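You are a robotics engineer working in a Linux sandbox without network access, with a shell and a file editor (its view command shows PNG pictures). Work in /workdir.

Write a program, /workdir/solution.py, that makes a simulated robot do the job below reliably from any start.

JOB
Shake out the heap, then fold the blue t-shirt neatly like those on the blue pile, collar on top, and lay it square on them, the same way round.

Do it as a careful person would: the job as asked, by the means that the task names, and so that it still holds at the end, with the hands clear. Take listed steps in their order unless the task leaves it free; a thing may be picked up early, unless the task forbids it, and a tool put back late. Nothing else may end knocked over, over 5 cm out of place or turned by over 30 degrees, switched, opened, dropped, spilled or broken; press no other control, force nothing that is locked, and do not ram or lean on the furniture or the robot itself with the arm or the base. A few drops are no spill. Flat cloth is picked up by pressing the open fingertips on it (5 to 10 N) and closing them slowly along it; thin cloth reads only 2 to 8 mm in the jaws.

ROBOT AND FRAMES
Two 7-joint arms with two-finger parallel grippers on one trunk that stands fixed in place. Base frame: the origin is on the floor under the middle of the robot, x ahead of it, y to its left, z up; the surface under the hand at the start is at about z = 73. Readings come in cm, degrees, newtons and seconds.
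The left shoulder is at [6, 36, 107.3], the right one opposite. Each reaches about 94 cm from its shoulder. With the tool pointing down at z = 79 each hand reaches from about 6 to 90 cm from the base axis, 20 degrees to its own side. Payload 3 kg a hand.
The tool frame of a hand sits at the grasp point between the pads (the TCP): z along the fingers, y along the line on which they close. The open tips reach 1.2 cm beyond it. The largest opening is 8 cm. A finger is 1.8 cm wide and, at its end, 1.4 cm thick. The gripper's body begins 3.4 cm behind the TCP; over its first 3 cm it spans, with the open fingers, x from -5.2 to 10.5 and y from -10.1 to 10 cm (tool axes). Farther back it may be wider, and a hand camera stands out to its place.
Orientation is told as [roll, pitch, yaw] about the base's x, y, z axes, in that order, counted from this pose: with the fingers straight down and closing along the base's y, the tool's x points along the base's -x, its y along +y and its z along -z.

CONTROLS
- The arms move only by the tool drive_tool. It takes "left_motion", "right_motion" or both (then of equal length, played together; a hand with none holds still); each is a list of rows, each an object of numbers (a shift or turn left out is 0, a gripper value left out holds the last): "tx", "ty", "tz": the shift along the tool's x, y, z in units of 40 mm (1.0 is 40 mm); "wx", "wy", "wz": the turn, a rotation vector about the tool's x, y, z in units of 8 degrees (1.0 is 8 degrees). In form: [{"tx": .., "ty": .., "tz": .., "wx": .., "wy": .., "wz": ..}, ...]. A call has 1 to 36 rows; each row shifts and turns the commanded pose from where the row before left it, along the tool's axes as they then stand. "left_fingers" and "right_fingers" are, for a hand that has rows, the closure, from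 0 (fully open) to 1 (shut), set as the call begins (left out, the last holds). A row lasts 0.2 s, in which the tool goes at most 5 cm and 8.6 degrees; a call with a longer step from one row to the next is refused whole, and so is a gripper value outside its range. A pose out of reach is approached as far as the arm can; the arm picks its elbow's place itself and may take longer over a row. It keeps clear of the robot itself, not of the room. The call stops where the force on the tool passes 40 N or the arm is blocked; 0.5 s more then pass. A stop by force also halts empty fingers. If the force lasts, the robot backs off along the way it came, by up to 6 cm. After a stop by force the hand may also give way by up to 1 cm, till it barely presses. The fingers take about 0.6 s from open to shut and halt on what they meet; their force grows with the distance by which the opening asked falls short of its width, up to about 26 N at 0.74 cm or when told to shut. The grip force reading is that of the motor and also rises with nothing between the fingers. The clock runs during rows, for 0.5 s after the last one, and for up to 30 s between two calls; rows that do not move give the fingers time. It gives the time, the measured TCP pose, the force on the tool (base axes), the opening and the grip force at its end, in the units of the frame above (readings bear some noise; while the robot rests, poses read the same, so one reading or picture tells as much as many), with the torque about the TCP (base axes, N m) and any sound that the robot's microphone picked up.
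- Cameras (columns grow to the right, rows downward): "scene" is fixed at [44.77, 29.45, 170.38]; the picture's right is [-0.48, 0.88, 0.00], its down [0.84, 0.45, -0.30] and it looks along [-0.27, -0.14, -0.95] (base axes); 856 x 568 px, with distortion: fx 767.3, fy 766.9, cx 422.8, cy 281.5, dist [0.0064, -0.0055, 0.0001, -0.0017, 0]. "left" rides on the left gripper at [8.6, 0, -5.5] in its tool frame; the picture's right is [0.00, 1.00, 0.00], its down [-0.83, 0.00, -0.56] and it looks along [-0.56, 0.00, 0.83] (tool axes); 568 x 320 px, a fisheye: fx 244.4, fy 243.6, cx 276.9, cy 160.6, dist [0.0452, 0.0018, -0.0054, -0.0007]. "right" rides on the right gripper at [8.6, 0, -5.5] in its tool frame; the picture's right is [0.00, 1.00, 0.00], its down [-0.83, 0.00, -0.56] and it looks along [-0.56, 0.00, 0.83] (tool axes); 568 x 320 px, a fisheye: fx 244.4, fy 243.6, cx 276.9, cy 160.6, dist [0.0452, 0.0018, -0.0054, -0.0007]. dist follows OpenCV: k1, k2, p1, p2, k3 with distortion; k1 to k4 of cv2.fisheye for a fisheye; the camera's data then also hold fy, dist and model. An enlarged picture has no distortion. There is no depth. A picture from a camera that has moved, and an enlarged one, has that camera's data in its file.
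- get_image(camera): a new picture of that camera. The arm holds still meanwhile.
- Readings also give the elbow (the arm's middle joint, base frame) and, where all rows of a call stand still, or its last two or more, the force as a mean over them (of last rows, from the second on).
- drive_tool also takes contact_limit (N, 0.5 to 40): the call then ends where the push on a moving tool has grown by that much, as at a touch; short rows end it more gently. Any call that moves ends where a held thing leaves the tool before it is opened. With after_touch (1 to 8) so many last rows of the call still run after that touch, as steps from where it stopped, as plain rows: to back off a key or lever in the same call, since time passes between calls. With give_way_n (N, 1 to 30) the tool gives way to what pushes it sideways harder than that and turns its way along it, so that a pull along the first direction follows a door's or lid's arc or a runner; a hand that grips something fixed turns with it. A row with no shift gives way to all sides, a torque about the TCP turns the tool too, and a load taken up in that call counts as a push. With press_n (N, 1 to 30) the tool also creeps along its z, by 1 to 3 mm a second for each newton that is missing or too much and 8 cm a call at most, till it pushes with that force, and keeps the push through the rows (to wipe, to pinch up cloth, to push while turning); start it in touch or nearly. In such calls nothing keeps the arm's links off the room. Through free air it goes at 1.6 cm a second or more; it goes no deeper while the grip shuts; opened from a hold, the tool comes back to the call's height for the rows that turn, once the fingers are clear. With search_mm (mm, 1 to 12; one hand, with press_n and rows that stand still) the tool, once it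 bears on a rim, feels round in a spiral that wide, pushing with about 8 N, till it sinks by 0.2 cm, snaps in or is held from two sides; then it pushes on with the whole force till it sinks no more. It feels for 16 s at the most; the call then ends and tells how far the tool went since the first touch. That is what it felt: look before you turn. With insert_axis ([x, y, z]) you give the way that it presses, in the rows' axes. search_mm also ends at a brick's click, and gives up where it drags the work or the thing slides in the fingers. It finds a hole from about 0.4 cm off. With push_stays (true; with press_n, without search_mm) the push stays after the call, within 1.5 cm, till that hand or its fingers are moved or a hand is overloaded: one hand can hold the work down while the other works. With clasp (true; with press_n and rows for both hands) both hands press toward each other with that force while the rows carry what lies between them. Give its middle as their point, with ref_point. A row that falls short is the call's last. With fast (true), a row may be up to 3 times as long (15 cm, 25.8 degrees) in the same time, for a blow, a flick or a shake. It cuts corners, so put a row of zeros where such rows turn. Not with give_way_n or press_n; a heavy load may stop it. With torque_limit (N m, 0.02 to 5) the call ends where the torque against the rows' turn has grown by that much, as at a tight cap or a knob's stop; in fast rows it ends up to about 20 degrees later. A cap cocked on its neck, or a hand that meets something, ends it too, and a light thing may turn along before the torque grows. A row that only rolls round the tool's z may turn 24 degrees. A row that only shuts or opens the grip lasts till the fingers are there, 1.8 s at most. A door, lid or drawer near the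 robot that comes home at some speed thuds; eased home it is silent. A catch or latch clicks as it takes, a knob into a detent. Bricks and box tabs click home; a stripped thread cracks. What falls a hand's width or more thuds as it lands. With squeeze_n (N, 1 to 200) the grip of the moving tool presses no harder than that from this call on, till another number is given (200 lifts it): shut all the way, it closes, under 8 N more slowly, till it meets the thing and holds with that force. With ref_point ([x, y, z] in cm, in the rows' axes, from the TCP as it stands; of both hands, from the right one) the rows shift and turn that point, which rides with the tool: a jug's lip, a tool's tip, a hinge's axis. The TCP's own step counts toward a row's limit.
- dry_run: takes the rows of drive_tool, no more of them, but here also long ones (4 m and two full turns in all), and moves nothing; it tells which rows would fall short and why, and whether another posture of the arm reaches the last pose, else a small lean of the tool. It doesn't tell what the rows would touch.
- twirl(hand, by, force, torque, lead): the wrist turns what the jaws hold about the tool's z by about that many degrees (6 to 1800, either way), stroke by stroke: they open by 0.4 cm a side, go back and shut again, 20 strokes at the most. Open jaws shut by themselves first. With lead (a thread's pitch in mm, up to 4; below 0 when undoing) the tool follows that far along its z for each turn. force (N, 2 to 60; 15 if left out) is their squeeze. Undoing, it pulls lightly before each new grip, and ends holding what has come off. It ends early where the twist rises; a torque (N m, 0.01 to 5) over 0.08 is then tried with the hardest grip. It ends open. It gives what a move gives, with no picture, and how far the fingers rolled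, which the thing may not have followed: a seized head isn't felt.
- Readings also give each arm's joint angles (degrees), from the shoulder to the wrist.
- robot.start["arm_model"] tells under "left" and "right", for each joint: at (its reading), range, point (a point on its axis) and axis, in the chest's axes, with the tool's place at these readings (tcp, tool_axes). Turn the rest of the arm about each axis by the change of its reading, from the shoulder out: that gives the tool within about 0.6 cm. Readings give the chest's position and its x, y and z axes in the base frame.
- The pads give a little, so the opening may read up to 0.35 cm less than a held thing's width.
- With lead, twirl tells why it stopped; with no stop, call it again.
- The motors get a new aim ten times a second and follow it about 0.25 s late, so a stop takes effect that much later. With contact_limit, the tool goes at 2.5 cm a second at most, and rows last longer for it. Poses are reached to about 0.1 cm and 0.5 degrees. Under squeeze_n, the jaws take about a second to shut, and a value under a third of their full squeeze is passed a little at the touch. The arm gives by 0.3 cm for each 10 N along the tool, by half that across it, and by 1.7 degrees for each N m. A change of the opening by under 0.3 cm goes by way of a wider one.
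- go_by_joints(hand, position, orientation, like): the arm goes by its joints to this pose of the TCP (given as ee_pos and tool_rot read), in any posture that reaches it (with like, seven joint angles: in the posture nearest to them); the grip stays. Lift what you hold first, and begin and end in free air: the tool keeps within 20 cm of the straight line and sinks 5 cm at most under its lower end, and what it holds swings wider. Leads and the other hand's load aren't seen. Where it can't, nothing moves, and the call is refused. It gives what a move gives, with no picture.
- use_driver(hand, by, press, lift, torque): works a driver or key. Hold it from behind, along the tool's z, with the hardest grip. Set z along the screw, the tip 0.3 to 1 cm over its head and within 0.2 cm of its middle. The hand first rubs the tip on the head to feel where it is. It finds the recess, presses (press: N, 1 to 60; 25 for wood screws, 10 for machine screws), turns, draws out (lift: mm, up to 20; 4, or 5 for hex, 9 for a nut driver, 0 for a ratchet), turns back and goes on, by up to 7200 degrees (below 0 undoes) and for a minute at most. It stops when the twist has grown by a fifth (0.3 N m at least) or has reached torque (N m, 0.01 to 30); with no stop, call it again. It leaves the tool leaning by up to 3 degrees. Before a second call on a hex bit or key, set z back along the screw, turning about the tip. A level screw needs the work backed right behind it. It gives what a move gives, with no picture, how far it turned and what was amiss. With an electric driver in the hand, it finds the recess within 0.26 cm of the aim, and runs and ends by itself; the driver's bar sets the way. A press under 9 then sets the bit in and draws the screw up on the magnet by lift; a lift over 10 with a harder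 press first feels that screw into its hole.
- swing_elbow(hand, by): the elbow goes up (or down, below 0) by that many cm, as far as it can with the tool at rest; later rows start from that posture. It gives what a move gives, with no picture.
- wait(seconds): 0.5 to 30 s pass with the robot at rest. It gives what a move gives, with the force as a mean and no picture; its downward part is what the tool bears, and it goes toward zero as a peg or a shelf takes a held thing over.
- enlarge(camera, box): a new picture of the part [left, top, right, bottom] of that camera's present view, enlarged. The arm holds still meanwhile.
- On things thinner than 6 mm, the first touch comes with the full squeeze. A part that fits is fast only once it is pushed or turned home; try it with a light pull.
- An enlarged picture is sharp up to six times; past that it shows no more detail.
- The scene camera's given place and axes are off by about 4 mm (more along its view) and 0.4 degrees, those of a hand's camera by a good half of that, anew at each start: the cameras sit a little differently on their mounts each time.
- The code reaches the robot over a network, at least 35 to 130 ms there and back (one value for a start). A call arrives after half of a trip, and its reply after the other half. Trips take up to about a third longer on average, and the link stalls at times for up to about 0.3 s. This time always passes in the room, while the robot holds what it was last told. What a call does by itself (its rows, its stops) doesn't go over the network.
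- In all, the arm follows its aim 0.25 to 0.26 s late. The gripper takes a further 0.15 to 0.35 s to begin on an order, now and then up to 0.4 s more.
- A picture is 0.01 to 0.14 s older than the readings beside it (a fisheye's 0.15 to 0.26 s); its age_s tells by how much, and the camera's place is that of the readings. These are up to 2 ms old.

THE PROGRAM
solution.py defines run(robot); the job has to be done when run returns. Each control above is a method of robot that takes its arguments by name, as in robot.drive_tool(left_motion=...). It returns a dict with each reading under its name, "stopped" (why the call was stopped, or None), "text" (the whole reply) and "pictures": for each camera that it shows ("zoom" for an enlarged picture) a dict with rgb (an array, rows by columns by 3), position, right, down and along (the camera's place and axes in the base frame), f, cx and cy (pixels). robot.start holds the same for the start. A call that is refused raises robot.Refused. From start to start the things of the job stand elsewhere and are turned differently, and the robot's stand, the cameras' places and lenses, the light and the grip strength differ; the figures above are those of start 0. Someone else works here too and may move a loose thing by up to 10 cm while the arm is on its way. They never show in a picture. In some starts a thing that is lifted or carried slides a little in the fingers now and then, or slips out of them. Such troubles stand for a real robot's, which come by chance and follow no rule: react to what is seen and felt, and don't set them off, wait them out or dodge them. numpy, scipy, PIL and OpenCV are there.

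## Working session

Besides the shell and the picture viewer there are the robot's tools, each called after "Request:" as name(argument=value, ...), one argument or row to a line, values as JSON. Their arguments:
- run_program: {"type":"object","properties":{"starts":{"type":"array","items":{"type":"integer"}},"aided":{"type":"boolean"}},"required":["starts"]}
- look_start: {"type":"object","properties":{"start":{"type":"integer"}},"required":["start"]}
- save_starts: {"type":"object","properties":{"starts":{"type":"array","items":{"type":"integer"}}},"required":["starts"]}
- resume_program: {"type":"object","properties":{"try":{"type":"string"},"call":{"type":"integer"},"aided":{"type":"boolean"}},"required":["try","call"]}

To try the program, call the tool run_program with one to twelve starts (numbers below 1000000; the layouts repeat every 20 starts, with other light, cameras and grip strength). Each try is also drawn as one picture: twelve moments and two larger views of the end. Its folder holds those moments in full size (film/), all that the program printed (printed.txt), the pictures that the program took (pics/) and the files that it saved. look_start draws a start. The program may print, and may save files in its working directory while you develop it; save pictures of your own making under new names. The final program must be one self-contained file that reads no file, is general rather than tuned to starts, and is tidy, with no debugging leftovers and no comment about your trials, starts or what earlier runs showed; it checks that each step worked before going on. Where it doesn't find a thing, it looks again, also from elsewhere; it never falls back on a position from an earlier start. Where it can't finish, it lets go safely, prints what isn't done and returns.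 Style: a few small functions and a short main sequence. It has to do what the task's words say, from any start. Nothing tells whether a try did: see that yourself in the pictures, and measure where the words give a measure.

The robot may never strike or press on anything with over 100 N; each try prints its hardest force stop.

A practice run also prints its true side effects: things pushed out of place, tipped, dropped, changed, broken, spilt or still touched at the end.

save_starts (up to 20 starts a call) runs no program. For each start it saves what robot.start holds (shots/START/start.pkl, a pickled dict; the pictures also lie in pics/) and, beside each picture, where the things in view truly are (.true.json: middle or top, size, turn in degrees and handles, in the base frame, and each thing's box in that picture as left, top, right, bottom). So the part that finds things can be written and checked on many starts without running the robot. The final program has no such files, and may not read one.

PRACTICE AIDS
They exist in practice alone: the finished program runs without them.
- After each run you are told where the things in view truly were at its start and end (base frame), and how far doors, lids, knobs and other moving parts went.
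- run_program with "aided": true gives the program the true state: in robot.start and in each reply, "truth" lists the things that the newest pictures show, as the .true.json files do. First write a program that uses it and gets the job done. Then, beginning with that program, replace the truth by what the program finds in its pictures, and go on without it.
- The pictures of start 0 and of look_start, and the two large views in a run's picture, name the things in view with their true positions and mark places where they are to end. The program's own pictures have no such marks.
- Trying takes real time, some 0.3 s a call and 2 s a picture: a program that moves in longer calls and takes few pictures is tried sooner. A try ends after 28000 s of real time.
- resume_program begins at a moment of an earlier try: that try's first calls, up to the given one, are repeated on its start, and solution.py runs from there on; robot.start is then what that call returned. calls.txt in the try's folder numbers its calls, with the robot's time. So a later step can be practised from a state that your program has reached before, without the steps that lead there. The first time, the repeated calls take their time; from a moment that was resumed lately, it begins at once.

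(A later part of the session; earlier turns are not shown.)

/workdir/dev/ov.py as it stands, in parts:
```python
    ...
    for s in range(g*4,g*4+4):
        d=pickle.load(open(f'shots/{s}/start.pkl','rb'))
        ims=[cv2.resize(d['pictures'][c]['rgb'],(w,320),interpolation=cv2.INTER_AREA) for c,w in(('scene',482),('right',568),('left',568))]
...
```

View /workdir/dev/ov0.png

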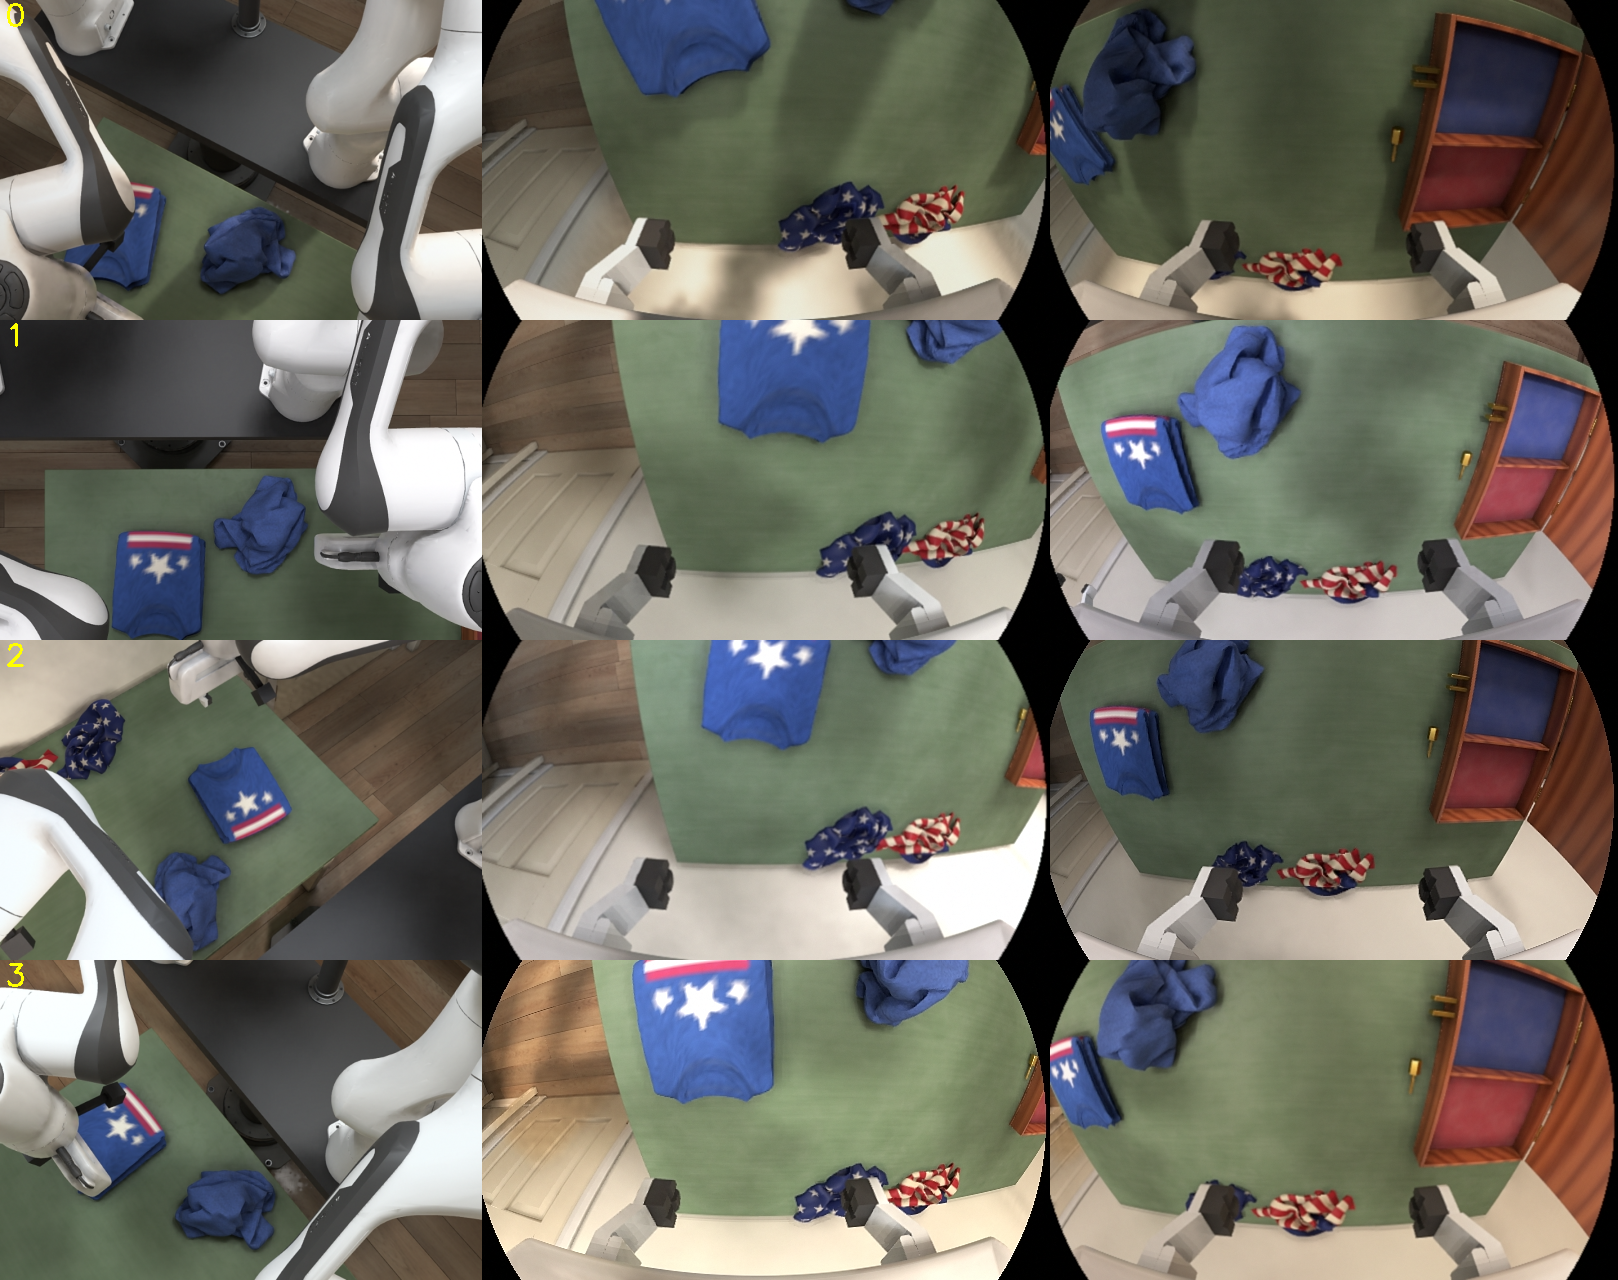

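View /workdir/dev/ov1.png

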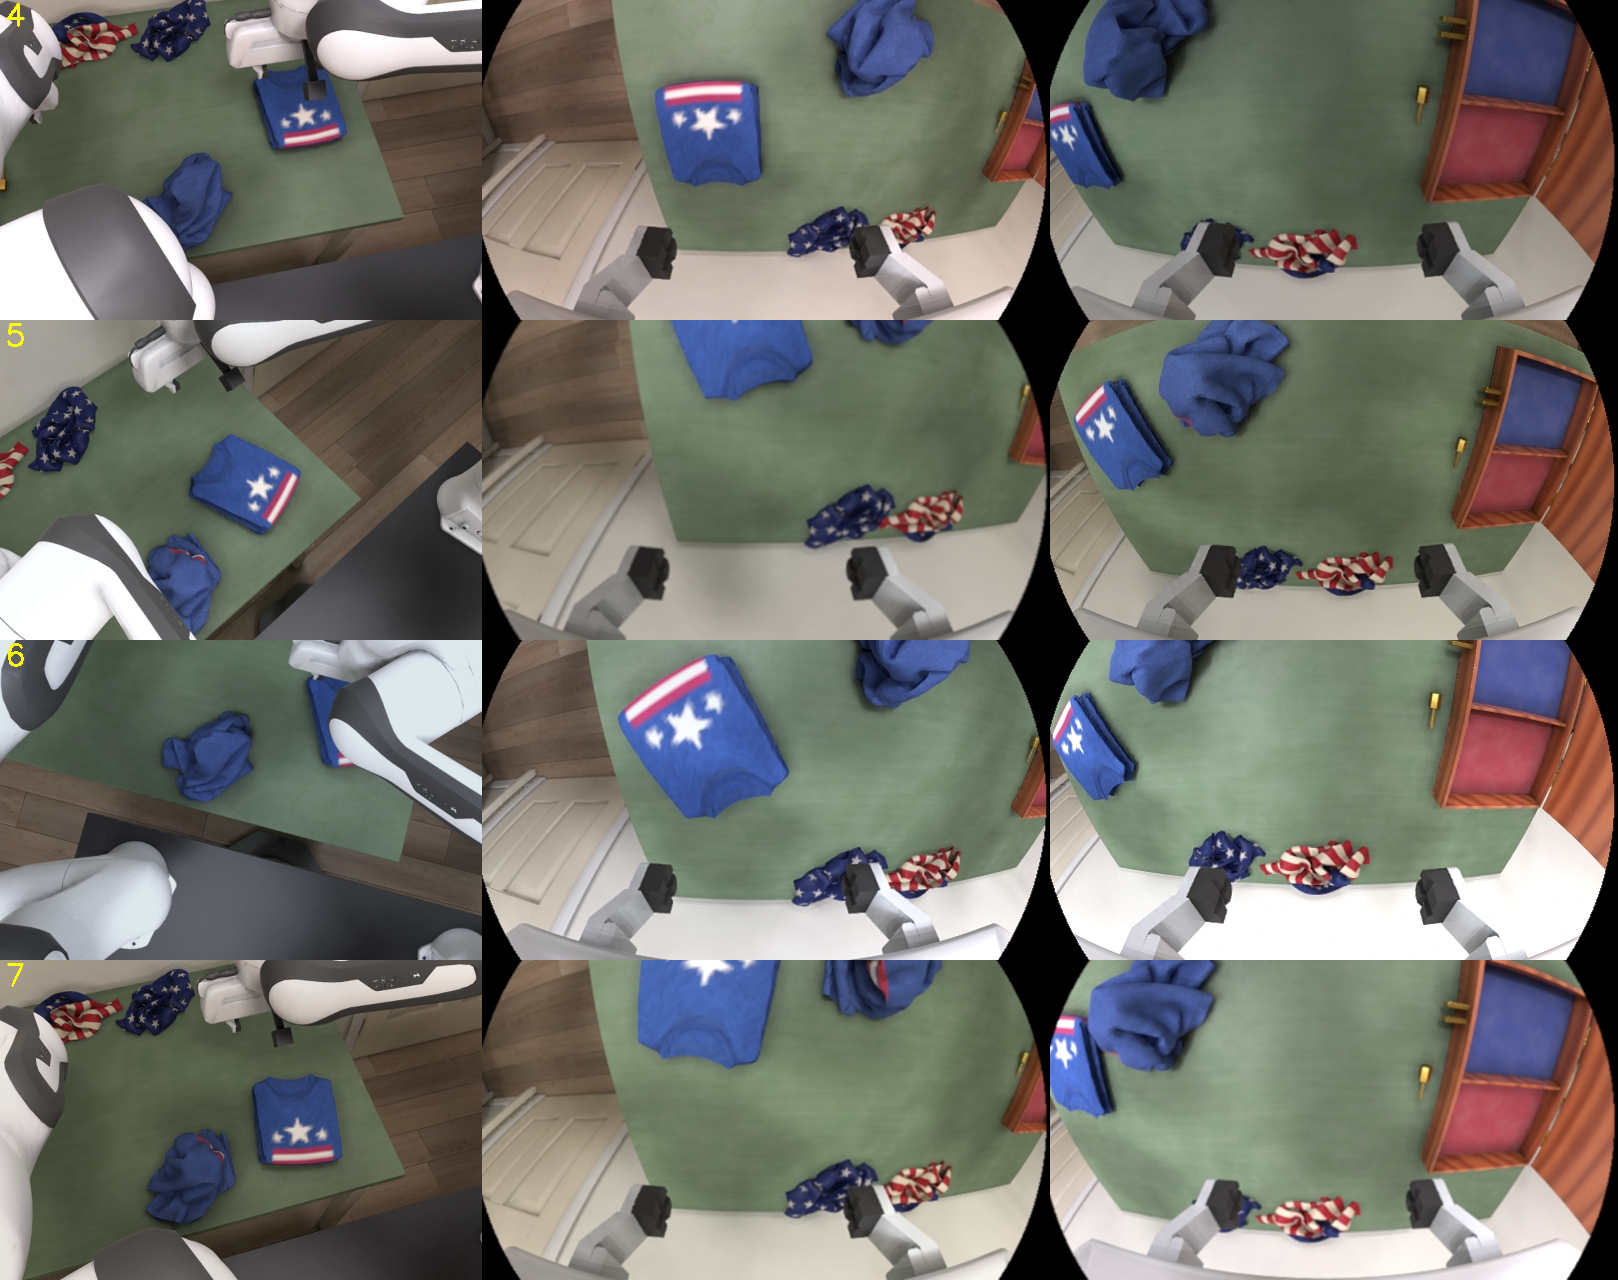

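View /workdir/dev/ov3.png

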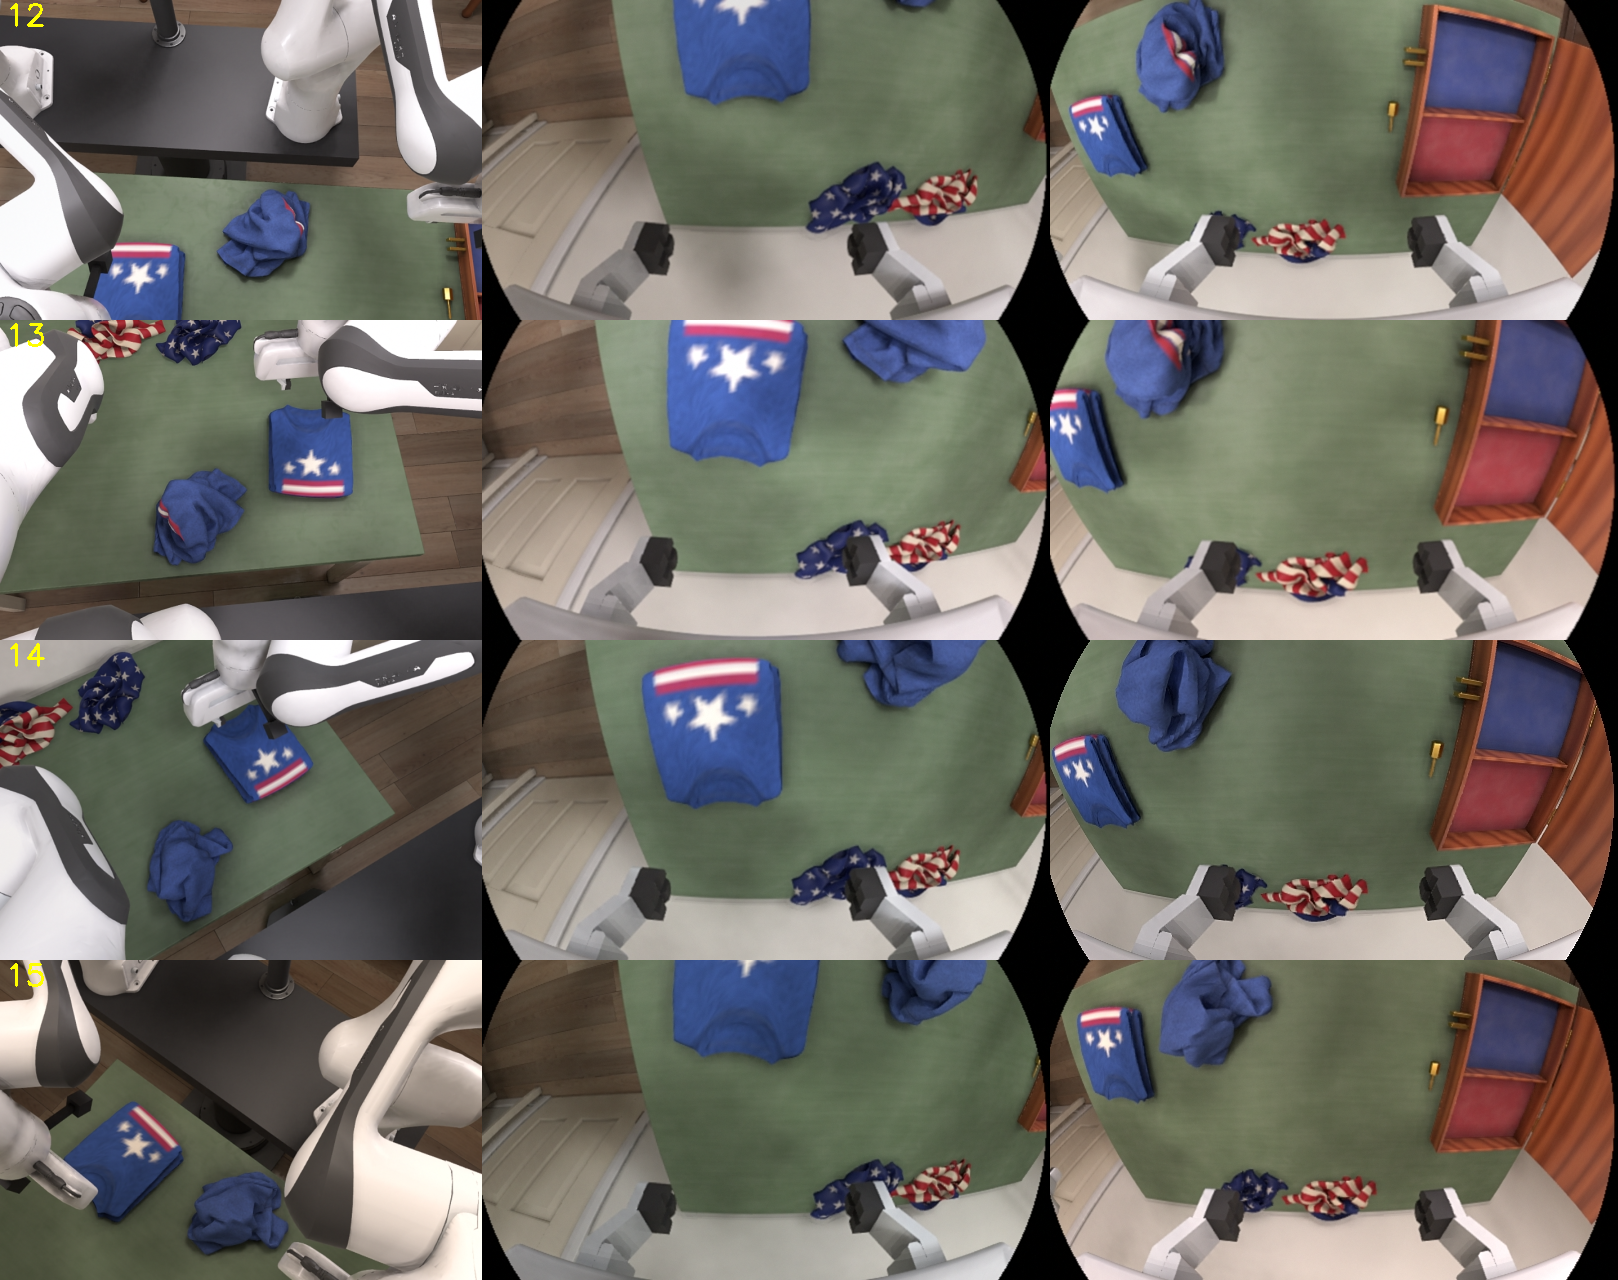

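```bash
cd /workdir; cat > dev/lib0.py <<'E'
import time, pickle
import numpy as np, cv2
from scipy.spatial.transform import Rotation as Rot, Slerp

R0 = np.diag([-1.0, 1.0, -1.0])
def rpy(r=0, p=0, y=0):
    return Rot.from_euler('xyz', [r, p, y], degrees=True).as_matrix() @ R0

def project(cam, P):
    d = np.asarray(P, float) - cam['position']
    x, y, z = d @ cam['right'], d @ cam['down'], d @ cam['along']
    k = cam.get('dist')
    if cam.get('model') == 'fisheye':
        r = np.hypot(x, y) + 1e-9
        t = np.arctan2(r, z)
        s = t * (1 + k[0]*t**2 + k[1]*t**4 + k[2]*t**6 + k[3]*t**8) / r
        u, v = x*s, y*s
        bad = t > 1.12
    else:
        bad = z < 1
        z = np.maximum(z, 1)
        u, v = x/z, y/z
        if k is not None:
            r2 = np.minimum(u*u + v*v, 1.5)
            s = 1 + k[0]*r2 + k[1]*r2**2 + k[4]*r2**3
            u, v = u*s + 2*k[2]*u*v + k[3]*(r2+2*u*u), v*s + k[2]*(r2+2*v*v) + 2*k[3]*u*v
    uv = np.stack([cam['f']*u + cam['cx'], cam.get('fy', cam['f'])*v + cam['cy']], -1)
    uv[bad] = -1e4
    return uv

def ortho(cam, z=73.3, x0=10, x1=100, y0=-25, y1=85, res=0.2):
    # picture: up = +x, left = +y
    X, Y = np.meshgrid(np.arange(x1, x0, -res), np.arange(y1, y0, -res), indexing='ij')
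    uv = project(cam, np.stack([X, Y, np.full_like(X, z)], -1)).astype(np.float32)
    return cv2.remap(cam['rgb'], uv[..., 0], uv[..., 1], cv2.INTER_LINEAR)

class Bot:
    def __init__(s, robot):
        s.r = robot; s.last = robot.start; s.n = 0; s.t0 = time.time()
    def pose(s, h):
        return np.array(s.last[h+'_ee_pos'], float), rpy(*s.last[h+'_tool_rot'])
    def log(s, tag):
        l = s.last
        print(f"[{tag}] real {time.time()-s.t0:.0f} clock {l['clock']} stop {l.get('stopped')}", *[f"| {h[0]} {l[h+'_ee_pos']} {l[h+'_tool_rot']} F{l[h+'_ft_force']} w{l[h+'_width']} g{l[h+'_gripper_force']}" for h in ('left','right')], flush=True)
    def rows(s, h, path):
        p, R = s.pose(h); out = []
        for q, Q in path:
            t = R.T @ (q - p) / 4; w = Rot.from_matrix(R.T @ Q).as_rotvec(degrees=True) / 8
            out.append(dict(zip(('tx','ty','tz','wx','wy','wz'), map(float, np.r_[t, w]))))
            p, R = q, Q
        return out
    def play(s, paths, tag='', **kw):
        n = len(next(iter(paths.values())))
        for i in range(0, n, 36):
            s.last = s.r.drive_tool(**{h+'_motion': s.rows(h, p[i:i+36]) for h, p in paths.items()}, **kw)
            s.log(tag)
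            if s.last.get('stopped'): break
        return s.last
    def paths(s, ways, step=4.5, turn=8.0):
        """ways: hand -> list of (pos, R or None)"""
        cur = {h: s.pose(h) for h in ways}; out = {h: [] for h in ways}
        for k in range(len(next(iter(ways.values())))):
            seg = {}
            for h in ways:
                q, Q = ways[h][k]
                q = cur[h][0] if q is None else np.array(q, float); Q = cur[h][1] if Q is None else Q
                seg[h] = (q, Q, Rot.from_matrix(Q @ cur[h][1].T).as_rotvec())
            st = step[k] if isinstance(step, (list, tuple)) else step
            n = max(1, *[int(np.ceil(max(np.linalg.norm(q-cur[h][0])/st, np.degrees(np.linalg.norm(w))/turn))) for h, (q, Q, w) in seg.items()])
            for h, (q, Q, w) in seg.items():
                out[h] += [(cur[h][0] + (q-cur[h][0])*i/n, Rot.from_rotvec(w*i/n).as_matrix() @ cur[h][1]) for i in range(1, n+1)]
                cur[h] = (q, Q)
        return out
    def go(s, tag='', left=None, right=None, step=4.5, turn=8.0, **kw):
        ways = {h: w for h, w in (('left', left), ('right', right)) if w is not None}
        return s.play(s.paths(ways, step, turn), tag, **kw)
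    def still(s, hands, n, tag='', **kw):
        s.last = s.r.drive_tool(**{h+'_motion': [{}]*n if False else [{'tz':0.0}]*n for h in hands}, **kw); s.log(tag); return s.last
    def pic(s, c, tag=''):
        r = s.r.get_image(camera=c); cam = r['pictures'][c]
        s.n += 1
        pickle.dump((cam, r.get('truth'), {k: v for k, v in s.last.items() if k not in ('pictures',)}), open(f'p{s.n:02d}_{tag}_{c}.pkl', 'wb'))
        tr = r.get('truth')
        if tr:
            for t in (tr if isinstance(tr, list) else tr.get('things', [])):
                if t['name'] == 'blue t-shirt': print('   truth', {k: v for k, v in t.items() if k not in ('name','box')})
        print(f'   pic {s.n} {c} real {time.time()-s.t0:.0f}')
        return cam
E
cat > dev/e1.py <<'E'
def run(robot):
    b = Bot(robot)
    print(robot.start.get('truth'))
    b.go('away', left=[((40,60,112), rpy())], right=[((45,-18,112), rpy(0,0,0))])
    print(b.last.keys(), b.last['text'], list(b.last.get('pictures',{}).keys()))
    b.pic('scene','heap')
    b.go('over', left=[((35,26,95), rpy()), ((35,26,79), rpy())])
    b.still(['left'], 4, 'shut', left_fingers=1.0)
    b.go('lift', left=[((45,35,125), rpy())], right=[((45,-10,105), rpy(50,0,0))])
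    b.pic('scene','hang'); b.pic('right','hang'); b.pic('left','hang')
E
cat dev/lib0.py dev/e1.py > solution.py
```

```text
(no output)
```

Request:
run_program(
  starts=[0],
  aided=true,
)

```text
start 0: the program ran to its end; ended at 13 s after 8 calls; force stops 0; side effects: parade tee is still touched; picture: runs/002_start0/film.png
truly, at the start (base frame, cm): blue t-shirt middle [35.0, 26.0, 76.5], its own corners (two of the hem, then the upper outer ends) [[34.3, 21.8, 73.1], [32.3, 26.9, 73.2], [34.3, 37.0, 73.2], [40.7, 22.2, 73.1]], the middle of its top edge [34.8, 28.0, 79.5], 18% lying open; folded blue t-shirt middle [45.0, -0.4, 76.1], turned -70.0 degrees; folded blue t-shirt middle [45.8, 0.6, 74.0], turned -73.0 degrees; brass hasp pin middle [48.1, 67.0, 73.9], turned -90.0 degrees; cedar flag case middle [46.0, 81.8, 75.5], turned -90.0 degrees; blue star banner middle [82.9, 24.8, 75.1], its own corners [[81.7, 33.5, 73.1], [74.0, 24.7, 73.9], [91.1, 19.5, 73.1], [81.6, 32.8, 74.2]], 25% lying open
truly, at the end (base frame, cm): blue t-shirt middle [47.0, 34.1, 113.0], its own corners (two of the hem, then the upper outer ends) [[46.7, 28.7, 92.6], [51.3, 37.7, 97.5], [43.8, 37.3, 110.2], [52.8, 34.8, 108.1]], the middle of its top edge [44.1, 35.0, 124.7], 10% lying open; folded blue t-shirt middle [45.0, -0.4, 76.1], turned -70.0 degrees; folded blue t-shirt middle [45.8, 0.6, 74.0], turned -73.0 degrees
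truly, parts that move: cedar case lid turns from 0 (shut) to 100 (open) degrees: 100 at the start, 100 to 100 on the way, 100 at the end
idth: 7.99
left_gripper_force: 0.1
left_joint angles: [-35.6, -25.0, 0.3, 137.0, 0.2, 68.1, -35.4]
left_elbow: [1.3, 32.56, 139.4]
right_ee_pos: [45.07, -18.05, 111.97]
right_tool_rot: [0.2, -0.1, 0.0]
right_ft_force: [0.0, -0.6, -0.2]
right_torque: [0.01, 0.01, 0.02]
right_width: 8.02
right_gripper_force: 0.0
right_joint angles: [29.1, -22.7, -4.0, 135.0, -1.5, 67.5, 25.9]
right_elbow: [2.57, -38.39, 139.66]
left joints allow a turn about the tool's z of: [230.0, -210.0]
right joints allow a turn about the tool's z of: [100.0, -280.0]
chest position: [0.03, 0.04, 107.29]
chest axes: [[1.0, -0.0001, -0.0002], [0.0001, 1.0, -0.0002], [0.0002, 0.0002, 1.0]] []
   truth {'centre': [35.0, 26.0, 76.5], 'corners': [[24.6, 29.1, 73.2], [35.0, 17.0, 73.7], [45.4, 26.4, 73.7], [34.7, 37.1, 74.3]], 'top_z': 84.1, 'own_corners': [[34.3, 21.8, 73.1], [32.3, 26.9, 73.2], [34.3, 37.0, 73.2], [40.7, 22.2, 73.1]], 'lies_open': 0.18, 'neck': [34.8, 28.0, 79.5]}
   pic 1 scene real 3
[over] real 10 clock 5.9 stop None | l [35.05, 25.98, 78.99] [0.2, -0.3, 0.2] F[-0.2, -0.3, 0.8] w7.99 g0.0 | r [45.04, -17.99, 112.02] [0.0, 0.0, 0.0] F[0.3, -0.1, 0.4] w8.02 g0.1
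[shut] real 32 clock 9.3 stop None | l [35.09, 26.06, 79.01] [0.0, -0.3, 0.2] F[-0.4, -0.3, 0.2] w0.84 g17.7 | r [45.05, -18.0, 112.0] [0.0, 0.0, 0.0] F[-0.1, -0.7, -0.7] w8.02 g0.0
[lift] real 56 clock 12.8 stop None | l [45.2, 34.83, 124.82] [-0.2, 0.1, -0.3] F[-0.1, -0.1, 0.3] w0.83 g18.0 | r [45.08, -10.02, 104.96] [50.3, 0.0, -0.2] F[-1.2, 0.0, 0.0] w8.02 g0.0
   truth {'centre': [47.0, 34.1, 113.0], 'corners': [[36.6, 37.7, 122.1], [47.7, 27.3, 101.0], [54.4, 32.7, 107.7], [49.4, 40.1, 106.1]], 'top_z': 127.7, 'own_corners': [[46.9, 28.8, 92.6], [51.3, 37.8, 97.4], [43.6, 37.1, 110.2], [52.6, 34.9, 108.1]], 'lies_open': 0.1, 'neck': [44.1, 35.0, 124.7]}
   pic 2 scene real 58
   truth {'centre': [47.0, 34.1, 113.1], 'corners': [[36.5, 37.7, 122.1], [47.6, 27.2, 101.1], [54.5, 32.6, 107.7], [49.3, 40.0, 106.1]], 'top_z': 127.7, 'own_corners': [[46.7, 28.8, 92.6], [51.3, 37.7, 97.5], [43.5, 37.3, 110.3], [52.7, 34.9, 108.1]], 'lies_open': 0.11, 'neck': [44.1, 35.0, 124.7]}
   pic 3 right real 61
   truth {'centre': [47.0, 34.1, 113.0], 'corners': [[36.6, 37.6, 122.1], [47.6, 27.2, 101.1], [54.5, 32.5, 107.8], [49.4, 40.0, 106.1]], 'top_z': 127.7, 'own_corners': [[46.6, 28.7, 92.6], [51.3, 37.7, 97.5], [43.7, 37.3, 110.2], [52.7, 34.8, 108.1]], 'lies_open': 0.11, 'neck': [44.1, 35.0, 124.7]}
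   pic 4 left real 63
```

```bash
cd /workdir; ls -R runs/002_start0 | head -50; cat runs/002_start0/calls.txt; head -c 2500 runs/002_start0/printed.txt | tail -c 1200
```

```text
runs/002_start0:
calls.txt
film
film.png
p01_heap_scene.pkl
p02_hang_scene.pkl
p03_hang_right.pkl
p04_hang_left.pkl
pics
printed.txt
solution.py

runs/002_start0/film:
00_0s.png
01_0s.png
02_2s.png
03_2s.png
04_2s.png
05_9s.png
06_9s.png
07_13s.png
08_13s.png
09_13s.png
10_13s.png
11_13s.png

runs/002_start0/pics:
000_left.json
000_left.png
000_right.json
000_right.png
000_scene.json
000_scene.png
002_scene.json
002_scene.png
007_scene.json
007_scene.png
008_right.json
008_right.png
009_left.json
009_left.png
1 2.2 s drive_tool
2 2.2 s get_image
3 5.9 s drive_tool
4 9.3 s drive_tool
5 12.8 s drive_tool
6 12.9 s get_image
7 12.9 s get_image
8 13.0 s get_image
.0] F[0.0, -0.6, -0.2] w8.02 g0.0
dict_keys(['stopped', 'text', 'clock', 'left_ee_pos', 'left_tool_rot', 'left_ft_force', 'left_torque', 'left_width', 'left_gripper_force', 'left_joint angles', 'left_elbow', 'right_ee_pos', 'right_tool_rot', 'right_ft_force', 'right_torque', 'right_width', 'right_gripper_force', 'right_joint angles', 'right_elbow', "left joints allow a turn about the tool's z of", "right joints allow a turn about the tool's z of", 'chest position', 'chest axes', 'truth', 'pictures']) clock: 2.2
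left_ee_pos: [39.96, 60.06, 112.0]
left_tool_rot: [-0.1, 0.1, 0.0]
left_ft_force: [0.5, 0.9, 0.1]
left_torque: [-0.04, 0.01, 0.03]
left_width: 7.99
left_gripper_force: 0.1
left_joint angles: [-35.6, -25.0, 0.3, 137.0, 0.2, 68.1, -35.4]
left_elbow: [1.3, 32.56, 139.4]
right_ee_pos: [45.07, -18.05, 111.97]
right_tool_rot: [0.2, -0.1, 0.0]
right_ft_force: [0.0, -0.6, -0.2]
right_torque: [0.01, 0.01, 0.02]
right_width: 8.02
right_gripper_force: 0.0
right_joint angles: [29.1, -22.7, -4.0, 135.0, -1.5, 67.5, 25.9]
right_elbow: [2.57, -38.39, 139.66]
left joints allow a turn about the tool's z of: [230.0, -210.0]
right joints allow a turn about the tool's z of: [100.0, -280.0]
ches
```

View /workdir/runs/002_start0/film.png

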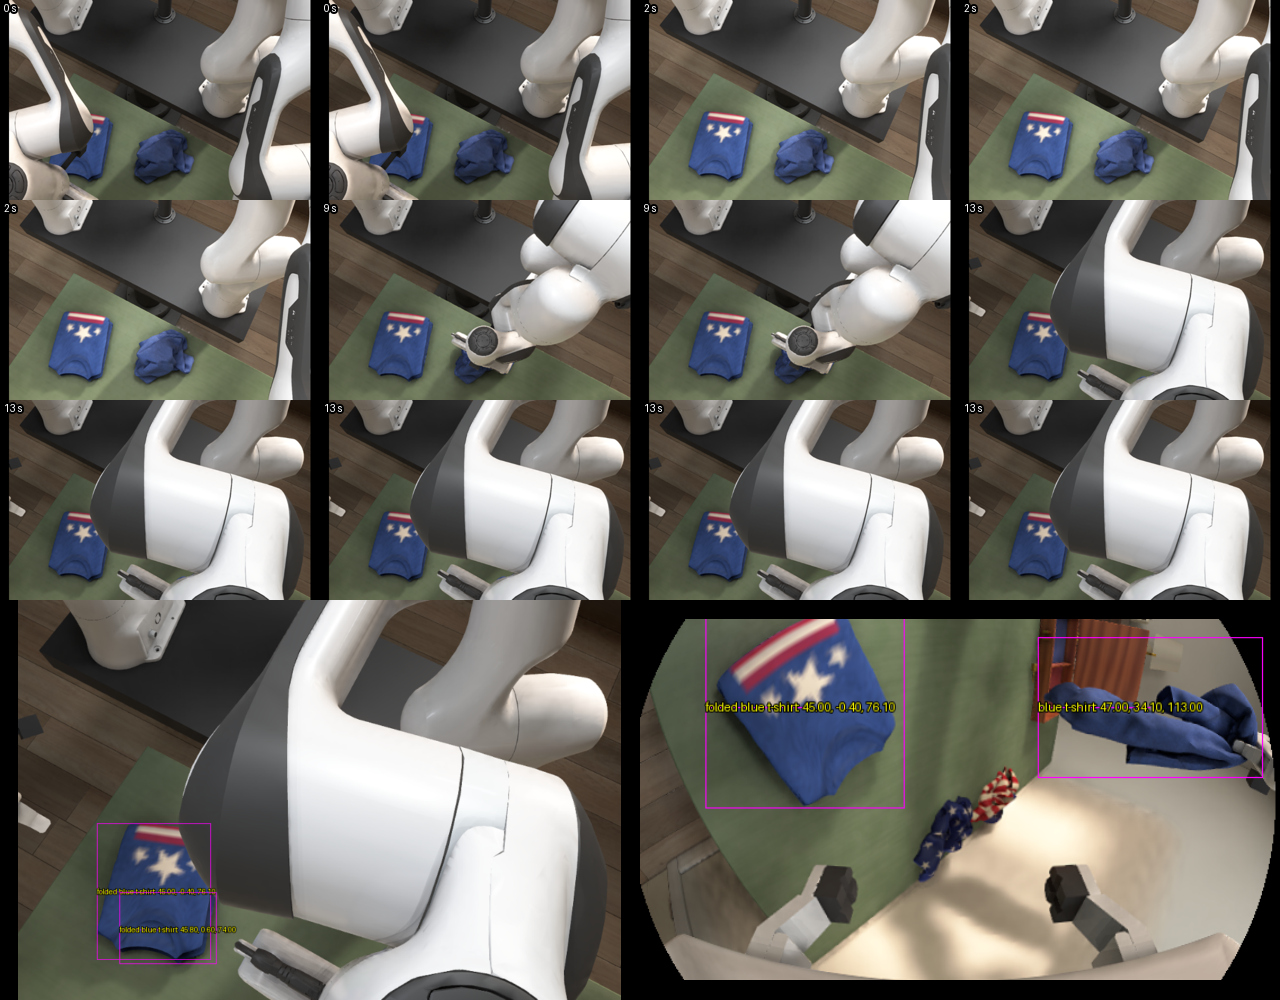

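```bash
cd /workdir; cat > dev/map.py <<'E'
import sys; sys.path.insert(0,'dev')
from lib0 import *
def grid(im,x0=10,x1=100,y0=-25,y1=85,res=0.2):
    im=im.copy()
    for x in range(int(np.ceil(x0/10))*10,int(x1)+1,10):
        r=int((x1-x)/res); im[r:r+1,::4]=255; cv2.putText(im,str(x),(2,r-2),0,0.4,(255,255,0),1)
    for y in range(int(np.ceil(y0/10))*10,int(y1)+1,10):
        c=int((y1-y)/res); im[::4,c:c+1]=255; cv2.putText(im,str(y),(c+2,12),0,0.4,(255,255,0),1)
    return im
if __name__=='__main__':
    ims=[]
    for s,c in((1,'left'),(4,'scene'),(13,'scene'),(4,'right')):
        d=pickle.load(open(f'shots/{s}/start.pkl','rb'))
        ims.append(grid(ortho(d['pictures'][c],z=73)))
    cv2.imwrite('dev/t.png',np.vstack([np.hstack(ims[:2]),np.hstack(ims[2:])])[:,:,::-1])
E
python3 dev/map.py
```

```text
(no output)
```

View /workdir/dev/t.png

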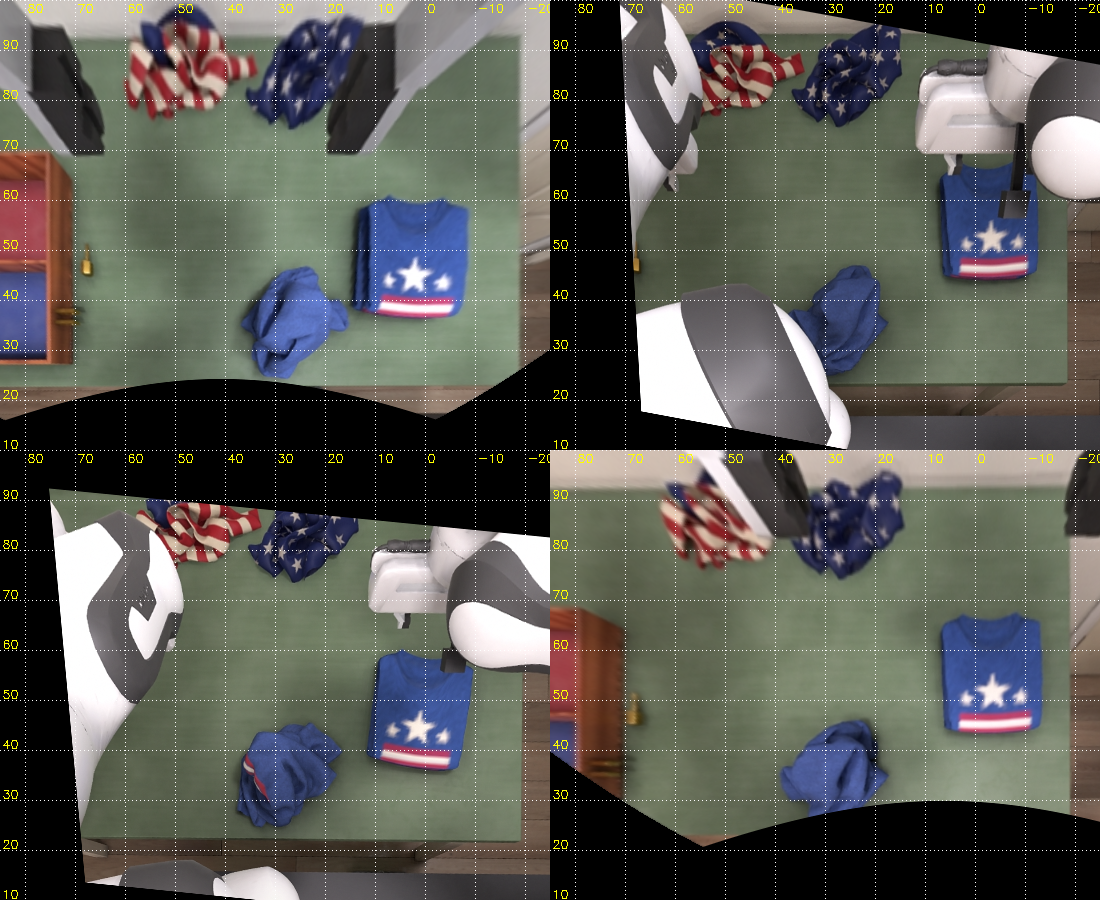

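```bash
cd /workdir; cat > dev/lib1.py <<'E'

SH = {'left': np.array([6., 36., 107.3]), 'right': np.array([6., -36., 107.3])}
TZ = 73.0
X0, X1, Y0, Y1, RES = 10, 100, -25, 85, 0.2
def px2xy(rc):
    rc = np.asarray(rc, float); return np.stack([X1 - rc[..., 0]*RES, Y1 - rc[..., 1]*RES], -1)
def uvec(a): return np.array([np.cos(np.radians(a)), np.sin(np.radians(a))])
def ang(v): return float(np.degrees(np.arctan2(v[1], v[0])))
def P3(xy, z): return np.array([xy[0], xy[1], z], float)
def tool(yaw, lean=0.0, toward=None):
    a = uvec(yaw if toward is None else toward)
    return Rot.from_rotvec(np.radians(lean)*np.array([a[1], -a[0], 0])).as_matrix() @ rpy(0, 0, yaw)
def need_lean(h, p, lim=68.0):
    r = np.linalg.norm(p[:2]-SH[h][:2])
    for t in range(0, 91, 2):
        s, c = np.sin(np.radians(t)), np.cos(np.radians(t))
        if np.hypot(r-20.7*s-8.8*c, p[2]+20.7*c-8.8*s-107.3) < lim: return t
    return 90
def at(h, p, yaw, lean=0):
    p = np.array(p, float)
    return p, tool(yaw, max(lean, need_lean(h, p)), ang(p[:2]-SH[h][:2]))
CAM = np.array([8.6, 0, -5.5])
def view(campos, yaw, off=0.0):
    """tool pose with the camera at campos looking off degrees from straight down toward yaw"""
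    R = tool(yaw, off-34.3)
    return np.array(campos, float) - R @ CAM, R
def blue(rgb):
    f = np.log(cv2.GaussianBlur(rgb, (0, 0), 0.7).astype(np.float32)+6)
    return (f[..., 2]-f[..., 1] > 0.17) & (f[..., 2]-f[..., 0] > 0.3)
def cloth(rgb):
    f = np.log(cv2.GaussianBlur(rgb, (0, 0), 0.7).astype(np.float32)+6)
    return blue(rgb) | (f[..., 0]-f[..., 1] > 0.6) & (f[..., 2] > f[..., 1]-0.05)
def blob(cam, near, z=73.6, ymin=15):
    m = cloth(ortho(cam, z)).astype(np.uint8)
    xy = px2xy(np.moveaxis(np.indices(m.shape), 0, -1))
    m[(xy[..., 1] < ymin) | (xy[..., 1] > 70) | (xy[..., 0] > 75)] = 0
    m = cv2.morphologyEx(cv2.morphologyEx(m, cv2.MORPH_CLOSE, np.ones((7, 7))), cv2.MORPH_OPEN, np.ones((3, 3)))
    n, lab, st, _ = cv2.connectedComponentsWithStats(m)
    c = [i for i in range(1, n) if st[i, 4] > 500]
    i = min(c, key=lambda i: np.linalg.norm(xy[lab == i]-near, axis=1).min() - st[i,4]/2000)
    return xy[lab == i]
def hang_len(cam, p):
    a = np.cross(p-cam['position'], [0, 0, 1]); a /= np.linalg.norm(a)
    D, S = np.meshgrid(np.arange(0, p[2]-TZ+4, 0.25), np.arange(-18, 18, 0.25), indexing='ij')
    uv = project(cam, p + S[..., None]*a - D[..., None]*np.array([0, 0, 1.])).astype(np.float32)
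    im = cv2.remap(cam['rgb'], uv[..., 0], uv[..., 1], cv2.INTER_LINEAR)
    m = cv2.morphologyEx(cloth(im).astype(np.uint8), cv2.MORPH_CLOSE, np.ones((7, 7)))
    n, lab, st, _ = cv2.connectedComponentsWithStats(m)
    i = 1+np.argmax([(lab[:120] == k).sum() for k in range(1, n)])
    return D[lab == i].max()
def shake(b, hands, amp=9, n=2):
    paths = {}
    for h in hands:
        p, R = b.pose(h)
        paths[h] = [(p+np.array([0, 0, dz]), R) for dz in [-amp, 0]*n+[0]]
    b.play(paths, 'shake', fast=True)
def pinch(b, hands):
    b.still(hands, 3, 'press', press_n=7)
    b.still(hands, 4, 'close', press_n=7, **{h+'_fingers': 1.0 for h in hands})
E
cat > dev/e2.py <<'E'
def run(robot):
    b = Bot(robot)
    c = robot.start['truth']; c = c if isinstance(c, list) else c['things']
    hp = [t for t in c if t['name'] == 'blue t-shirt'][0]['centre']
    side = view((33, -8, 103), 70, 85)
    b.go('over', left=[at('left', P3(hp, 92), -20), at('left', P3(hp, 78), -20)], right=[(np.array([42,-10,105.]), tool(30, 20)), side])
    b.still(['left'], 1, 'shut', left_fingers=1.0)
    b.go('lift', left=[at('left', (36, 26, 100), -20), at('left', (42, 27, 132), -60)])
    b.pic('right', 'hang0')
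    shake(b, ['left'], 12, 2)
    cam = b.pic('right', 'hang1')
    L = hang_len(cam, b.pose('left')[0]); print('hang', L)
    a = uvec(70); t = np.array([38., 21.])
    b.go('lay', left=[at('left', P3(t, TZ+L+1), -90), at('left', P3(t+a*8, TZ+L-11), -100), at('left', P3(t+a*22, TZ+L-20), -110)],
         right=[view((33, -5, 104), 70, 60), view((33, 0, 105), 70, 45), view((35, 10, 105), 65, 20)], step=3.5)
    cam = b.pic('right', 'tip')
    pts = blob(cam, t+a*10); s = pts @ a; tip = pts[s < s.min()+0.5].mean(0)
    near = pts[np.linalg.norm(pts-tip, axis=1) < 5]; d = near.mean(0)-tip; d /= np.linalg.norm(d)
    g = tip+2.0*d; print('tip', tip, 'grip', g, ang(d))
    b.go('totip', right=[at('right', P3(g, 84), 65), at('right', P3(g, 75.0), 65)])
    pinch(b, ['right'])
    b.go('up', right=[at('right', P3(g, 82), 65)])
    b.pic('right', 'held')
    b.still(['left'], 1, 'drop', left_fingers=0.0)
    side = view((48, 68, 100), -100, 90)
    b.go('lift2', left=[(np.array([46, 58, 105.]), tool(-105, 20)), side], right=[at('right', (38, 22, 100), 65, 20), at('right', (42, 24, 139), 65, 60)])
    b.pic('left', 'hang2')
    shake(b, ['right'], 12, 2)
    cam = b.pic('left', 'hang3')
    L = hang_len(cam, b.pose('right')[0]); print('hang', L)
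    a = uvec(-115); t = np.array([45., 33.])
    b.go('lay', right=[at('right', P3(t, TZ+L+1), 65, 60), at('right', P3(t+a*8, TZ+L-11), 65, 60), at('right', P3(t+a*22, TZ+L-20), 65, 50)],
         left=[view((48, 63, 102), -105, 70), view((48, 55, 104), -110, 45), view((48, 42, 104), -115, 20)], step=3.5)
    cam = b.pic('left', 'tip')
    pts = blob(cam, t+a*10); s = pts @ a; tip = pts[s < s.min()+0.5].mean(0)
    near = pts[np.linalg.norm(pts-tip, axis=1) < 5]; d = near.mean(0)-tip; d /= np.linalg.norm(d)
    g = tip+2.0*d; print('tip', tip, 'grip', g, ang(d))
    b.go('totip', left=[at('left', P3(g, 84), -115), at('left', P3(g, 75.0), -115)])
    pinch(b, ['left'])
    m = np.array([47., 36.]); u = uvec(65); z = 118
    b.go('spread', left=[at('left', P3(g-a*6, 90), -115), at('left', P3(m+u*(L/2-4), z), -115, 10)], right=[(None, None), at('right', P3(m-u*(L/2-4), z), 65, 20)])
    b.pic('left', 'two'); b.pic('right', 'two'); b.pic('scene', 'two')
E
cat dev/lib0.py dev/lib1.py dev/e2.py > solution.py; python3 -c "
exec(open('solution.py').read())
c,t,l=pickle.load(open('runs/002_start0/p03_hang_right.pkl','rb'))
print(hang_len(c,np.array(l['left_ee_pos'])), type(t))
print(view((33,-8,103),70,85), view((40,30,110),0,0))
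d=pickle.load(open('shots/1/start.pkl','rb'))
print(blob(d['pictures']['left'],np.array([35,28]),76).mean(0))
"
```

```text
34.5 <class 'list'>
(array([ 36.31868871,   1.1180223 , 106.171431  ]), array([[-2.16629017e-01, -9.39692621e-01,  2.64668939e-01],
       [-5.95183332e-01,  3.42020143e-01,  7.27171935e-01],
       [-7.73840210e-01,  7.86900467e-18, -6.33380873e-01]])) (array([ 44.00505206,  30.        , 100.61013536]), array([[-0.82609829,  0.        , -0.56352605],
       [ 0.        ,  1.        ,  0.        ],
       [ 0.56352605,  0.        , -0.82609829]]))
[35.77602392 26.72391629]
```

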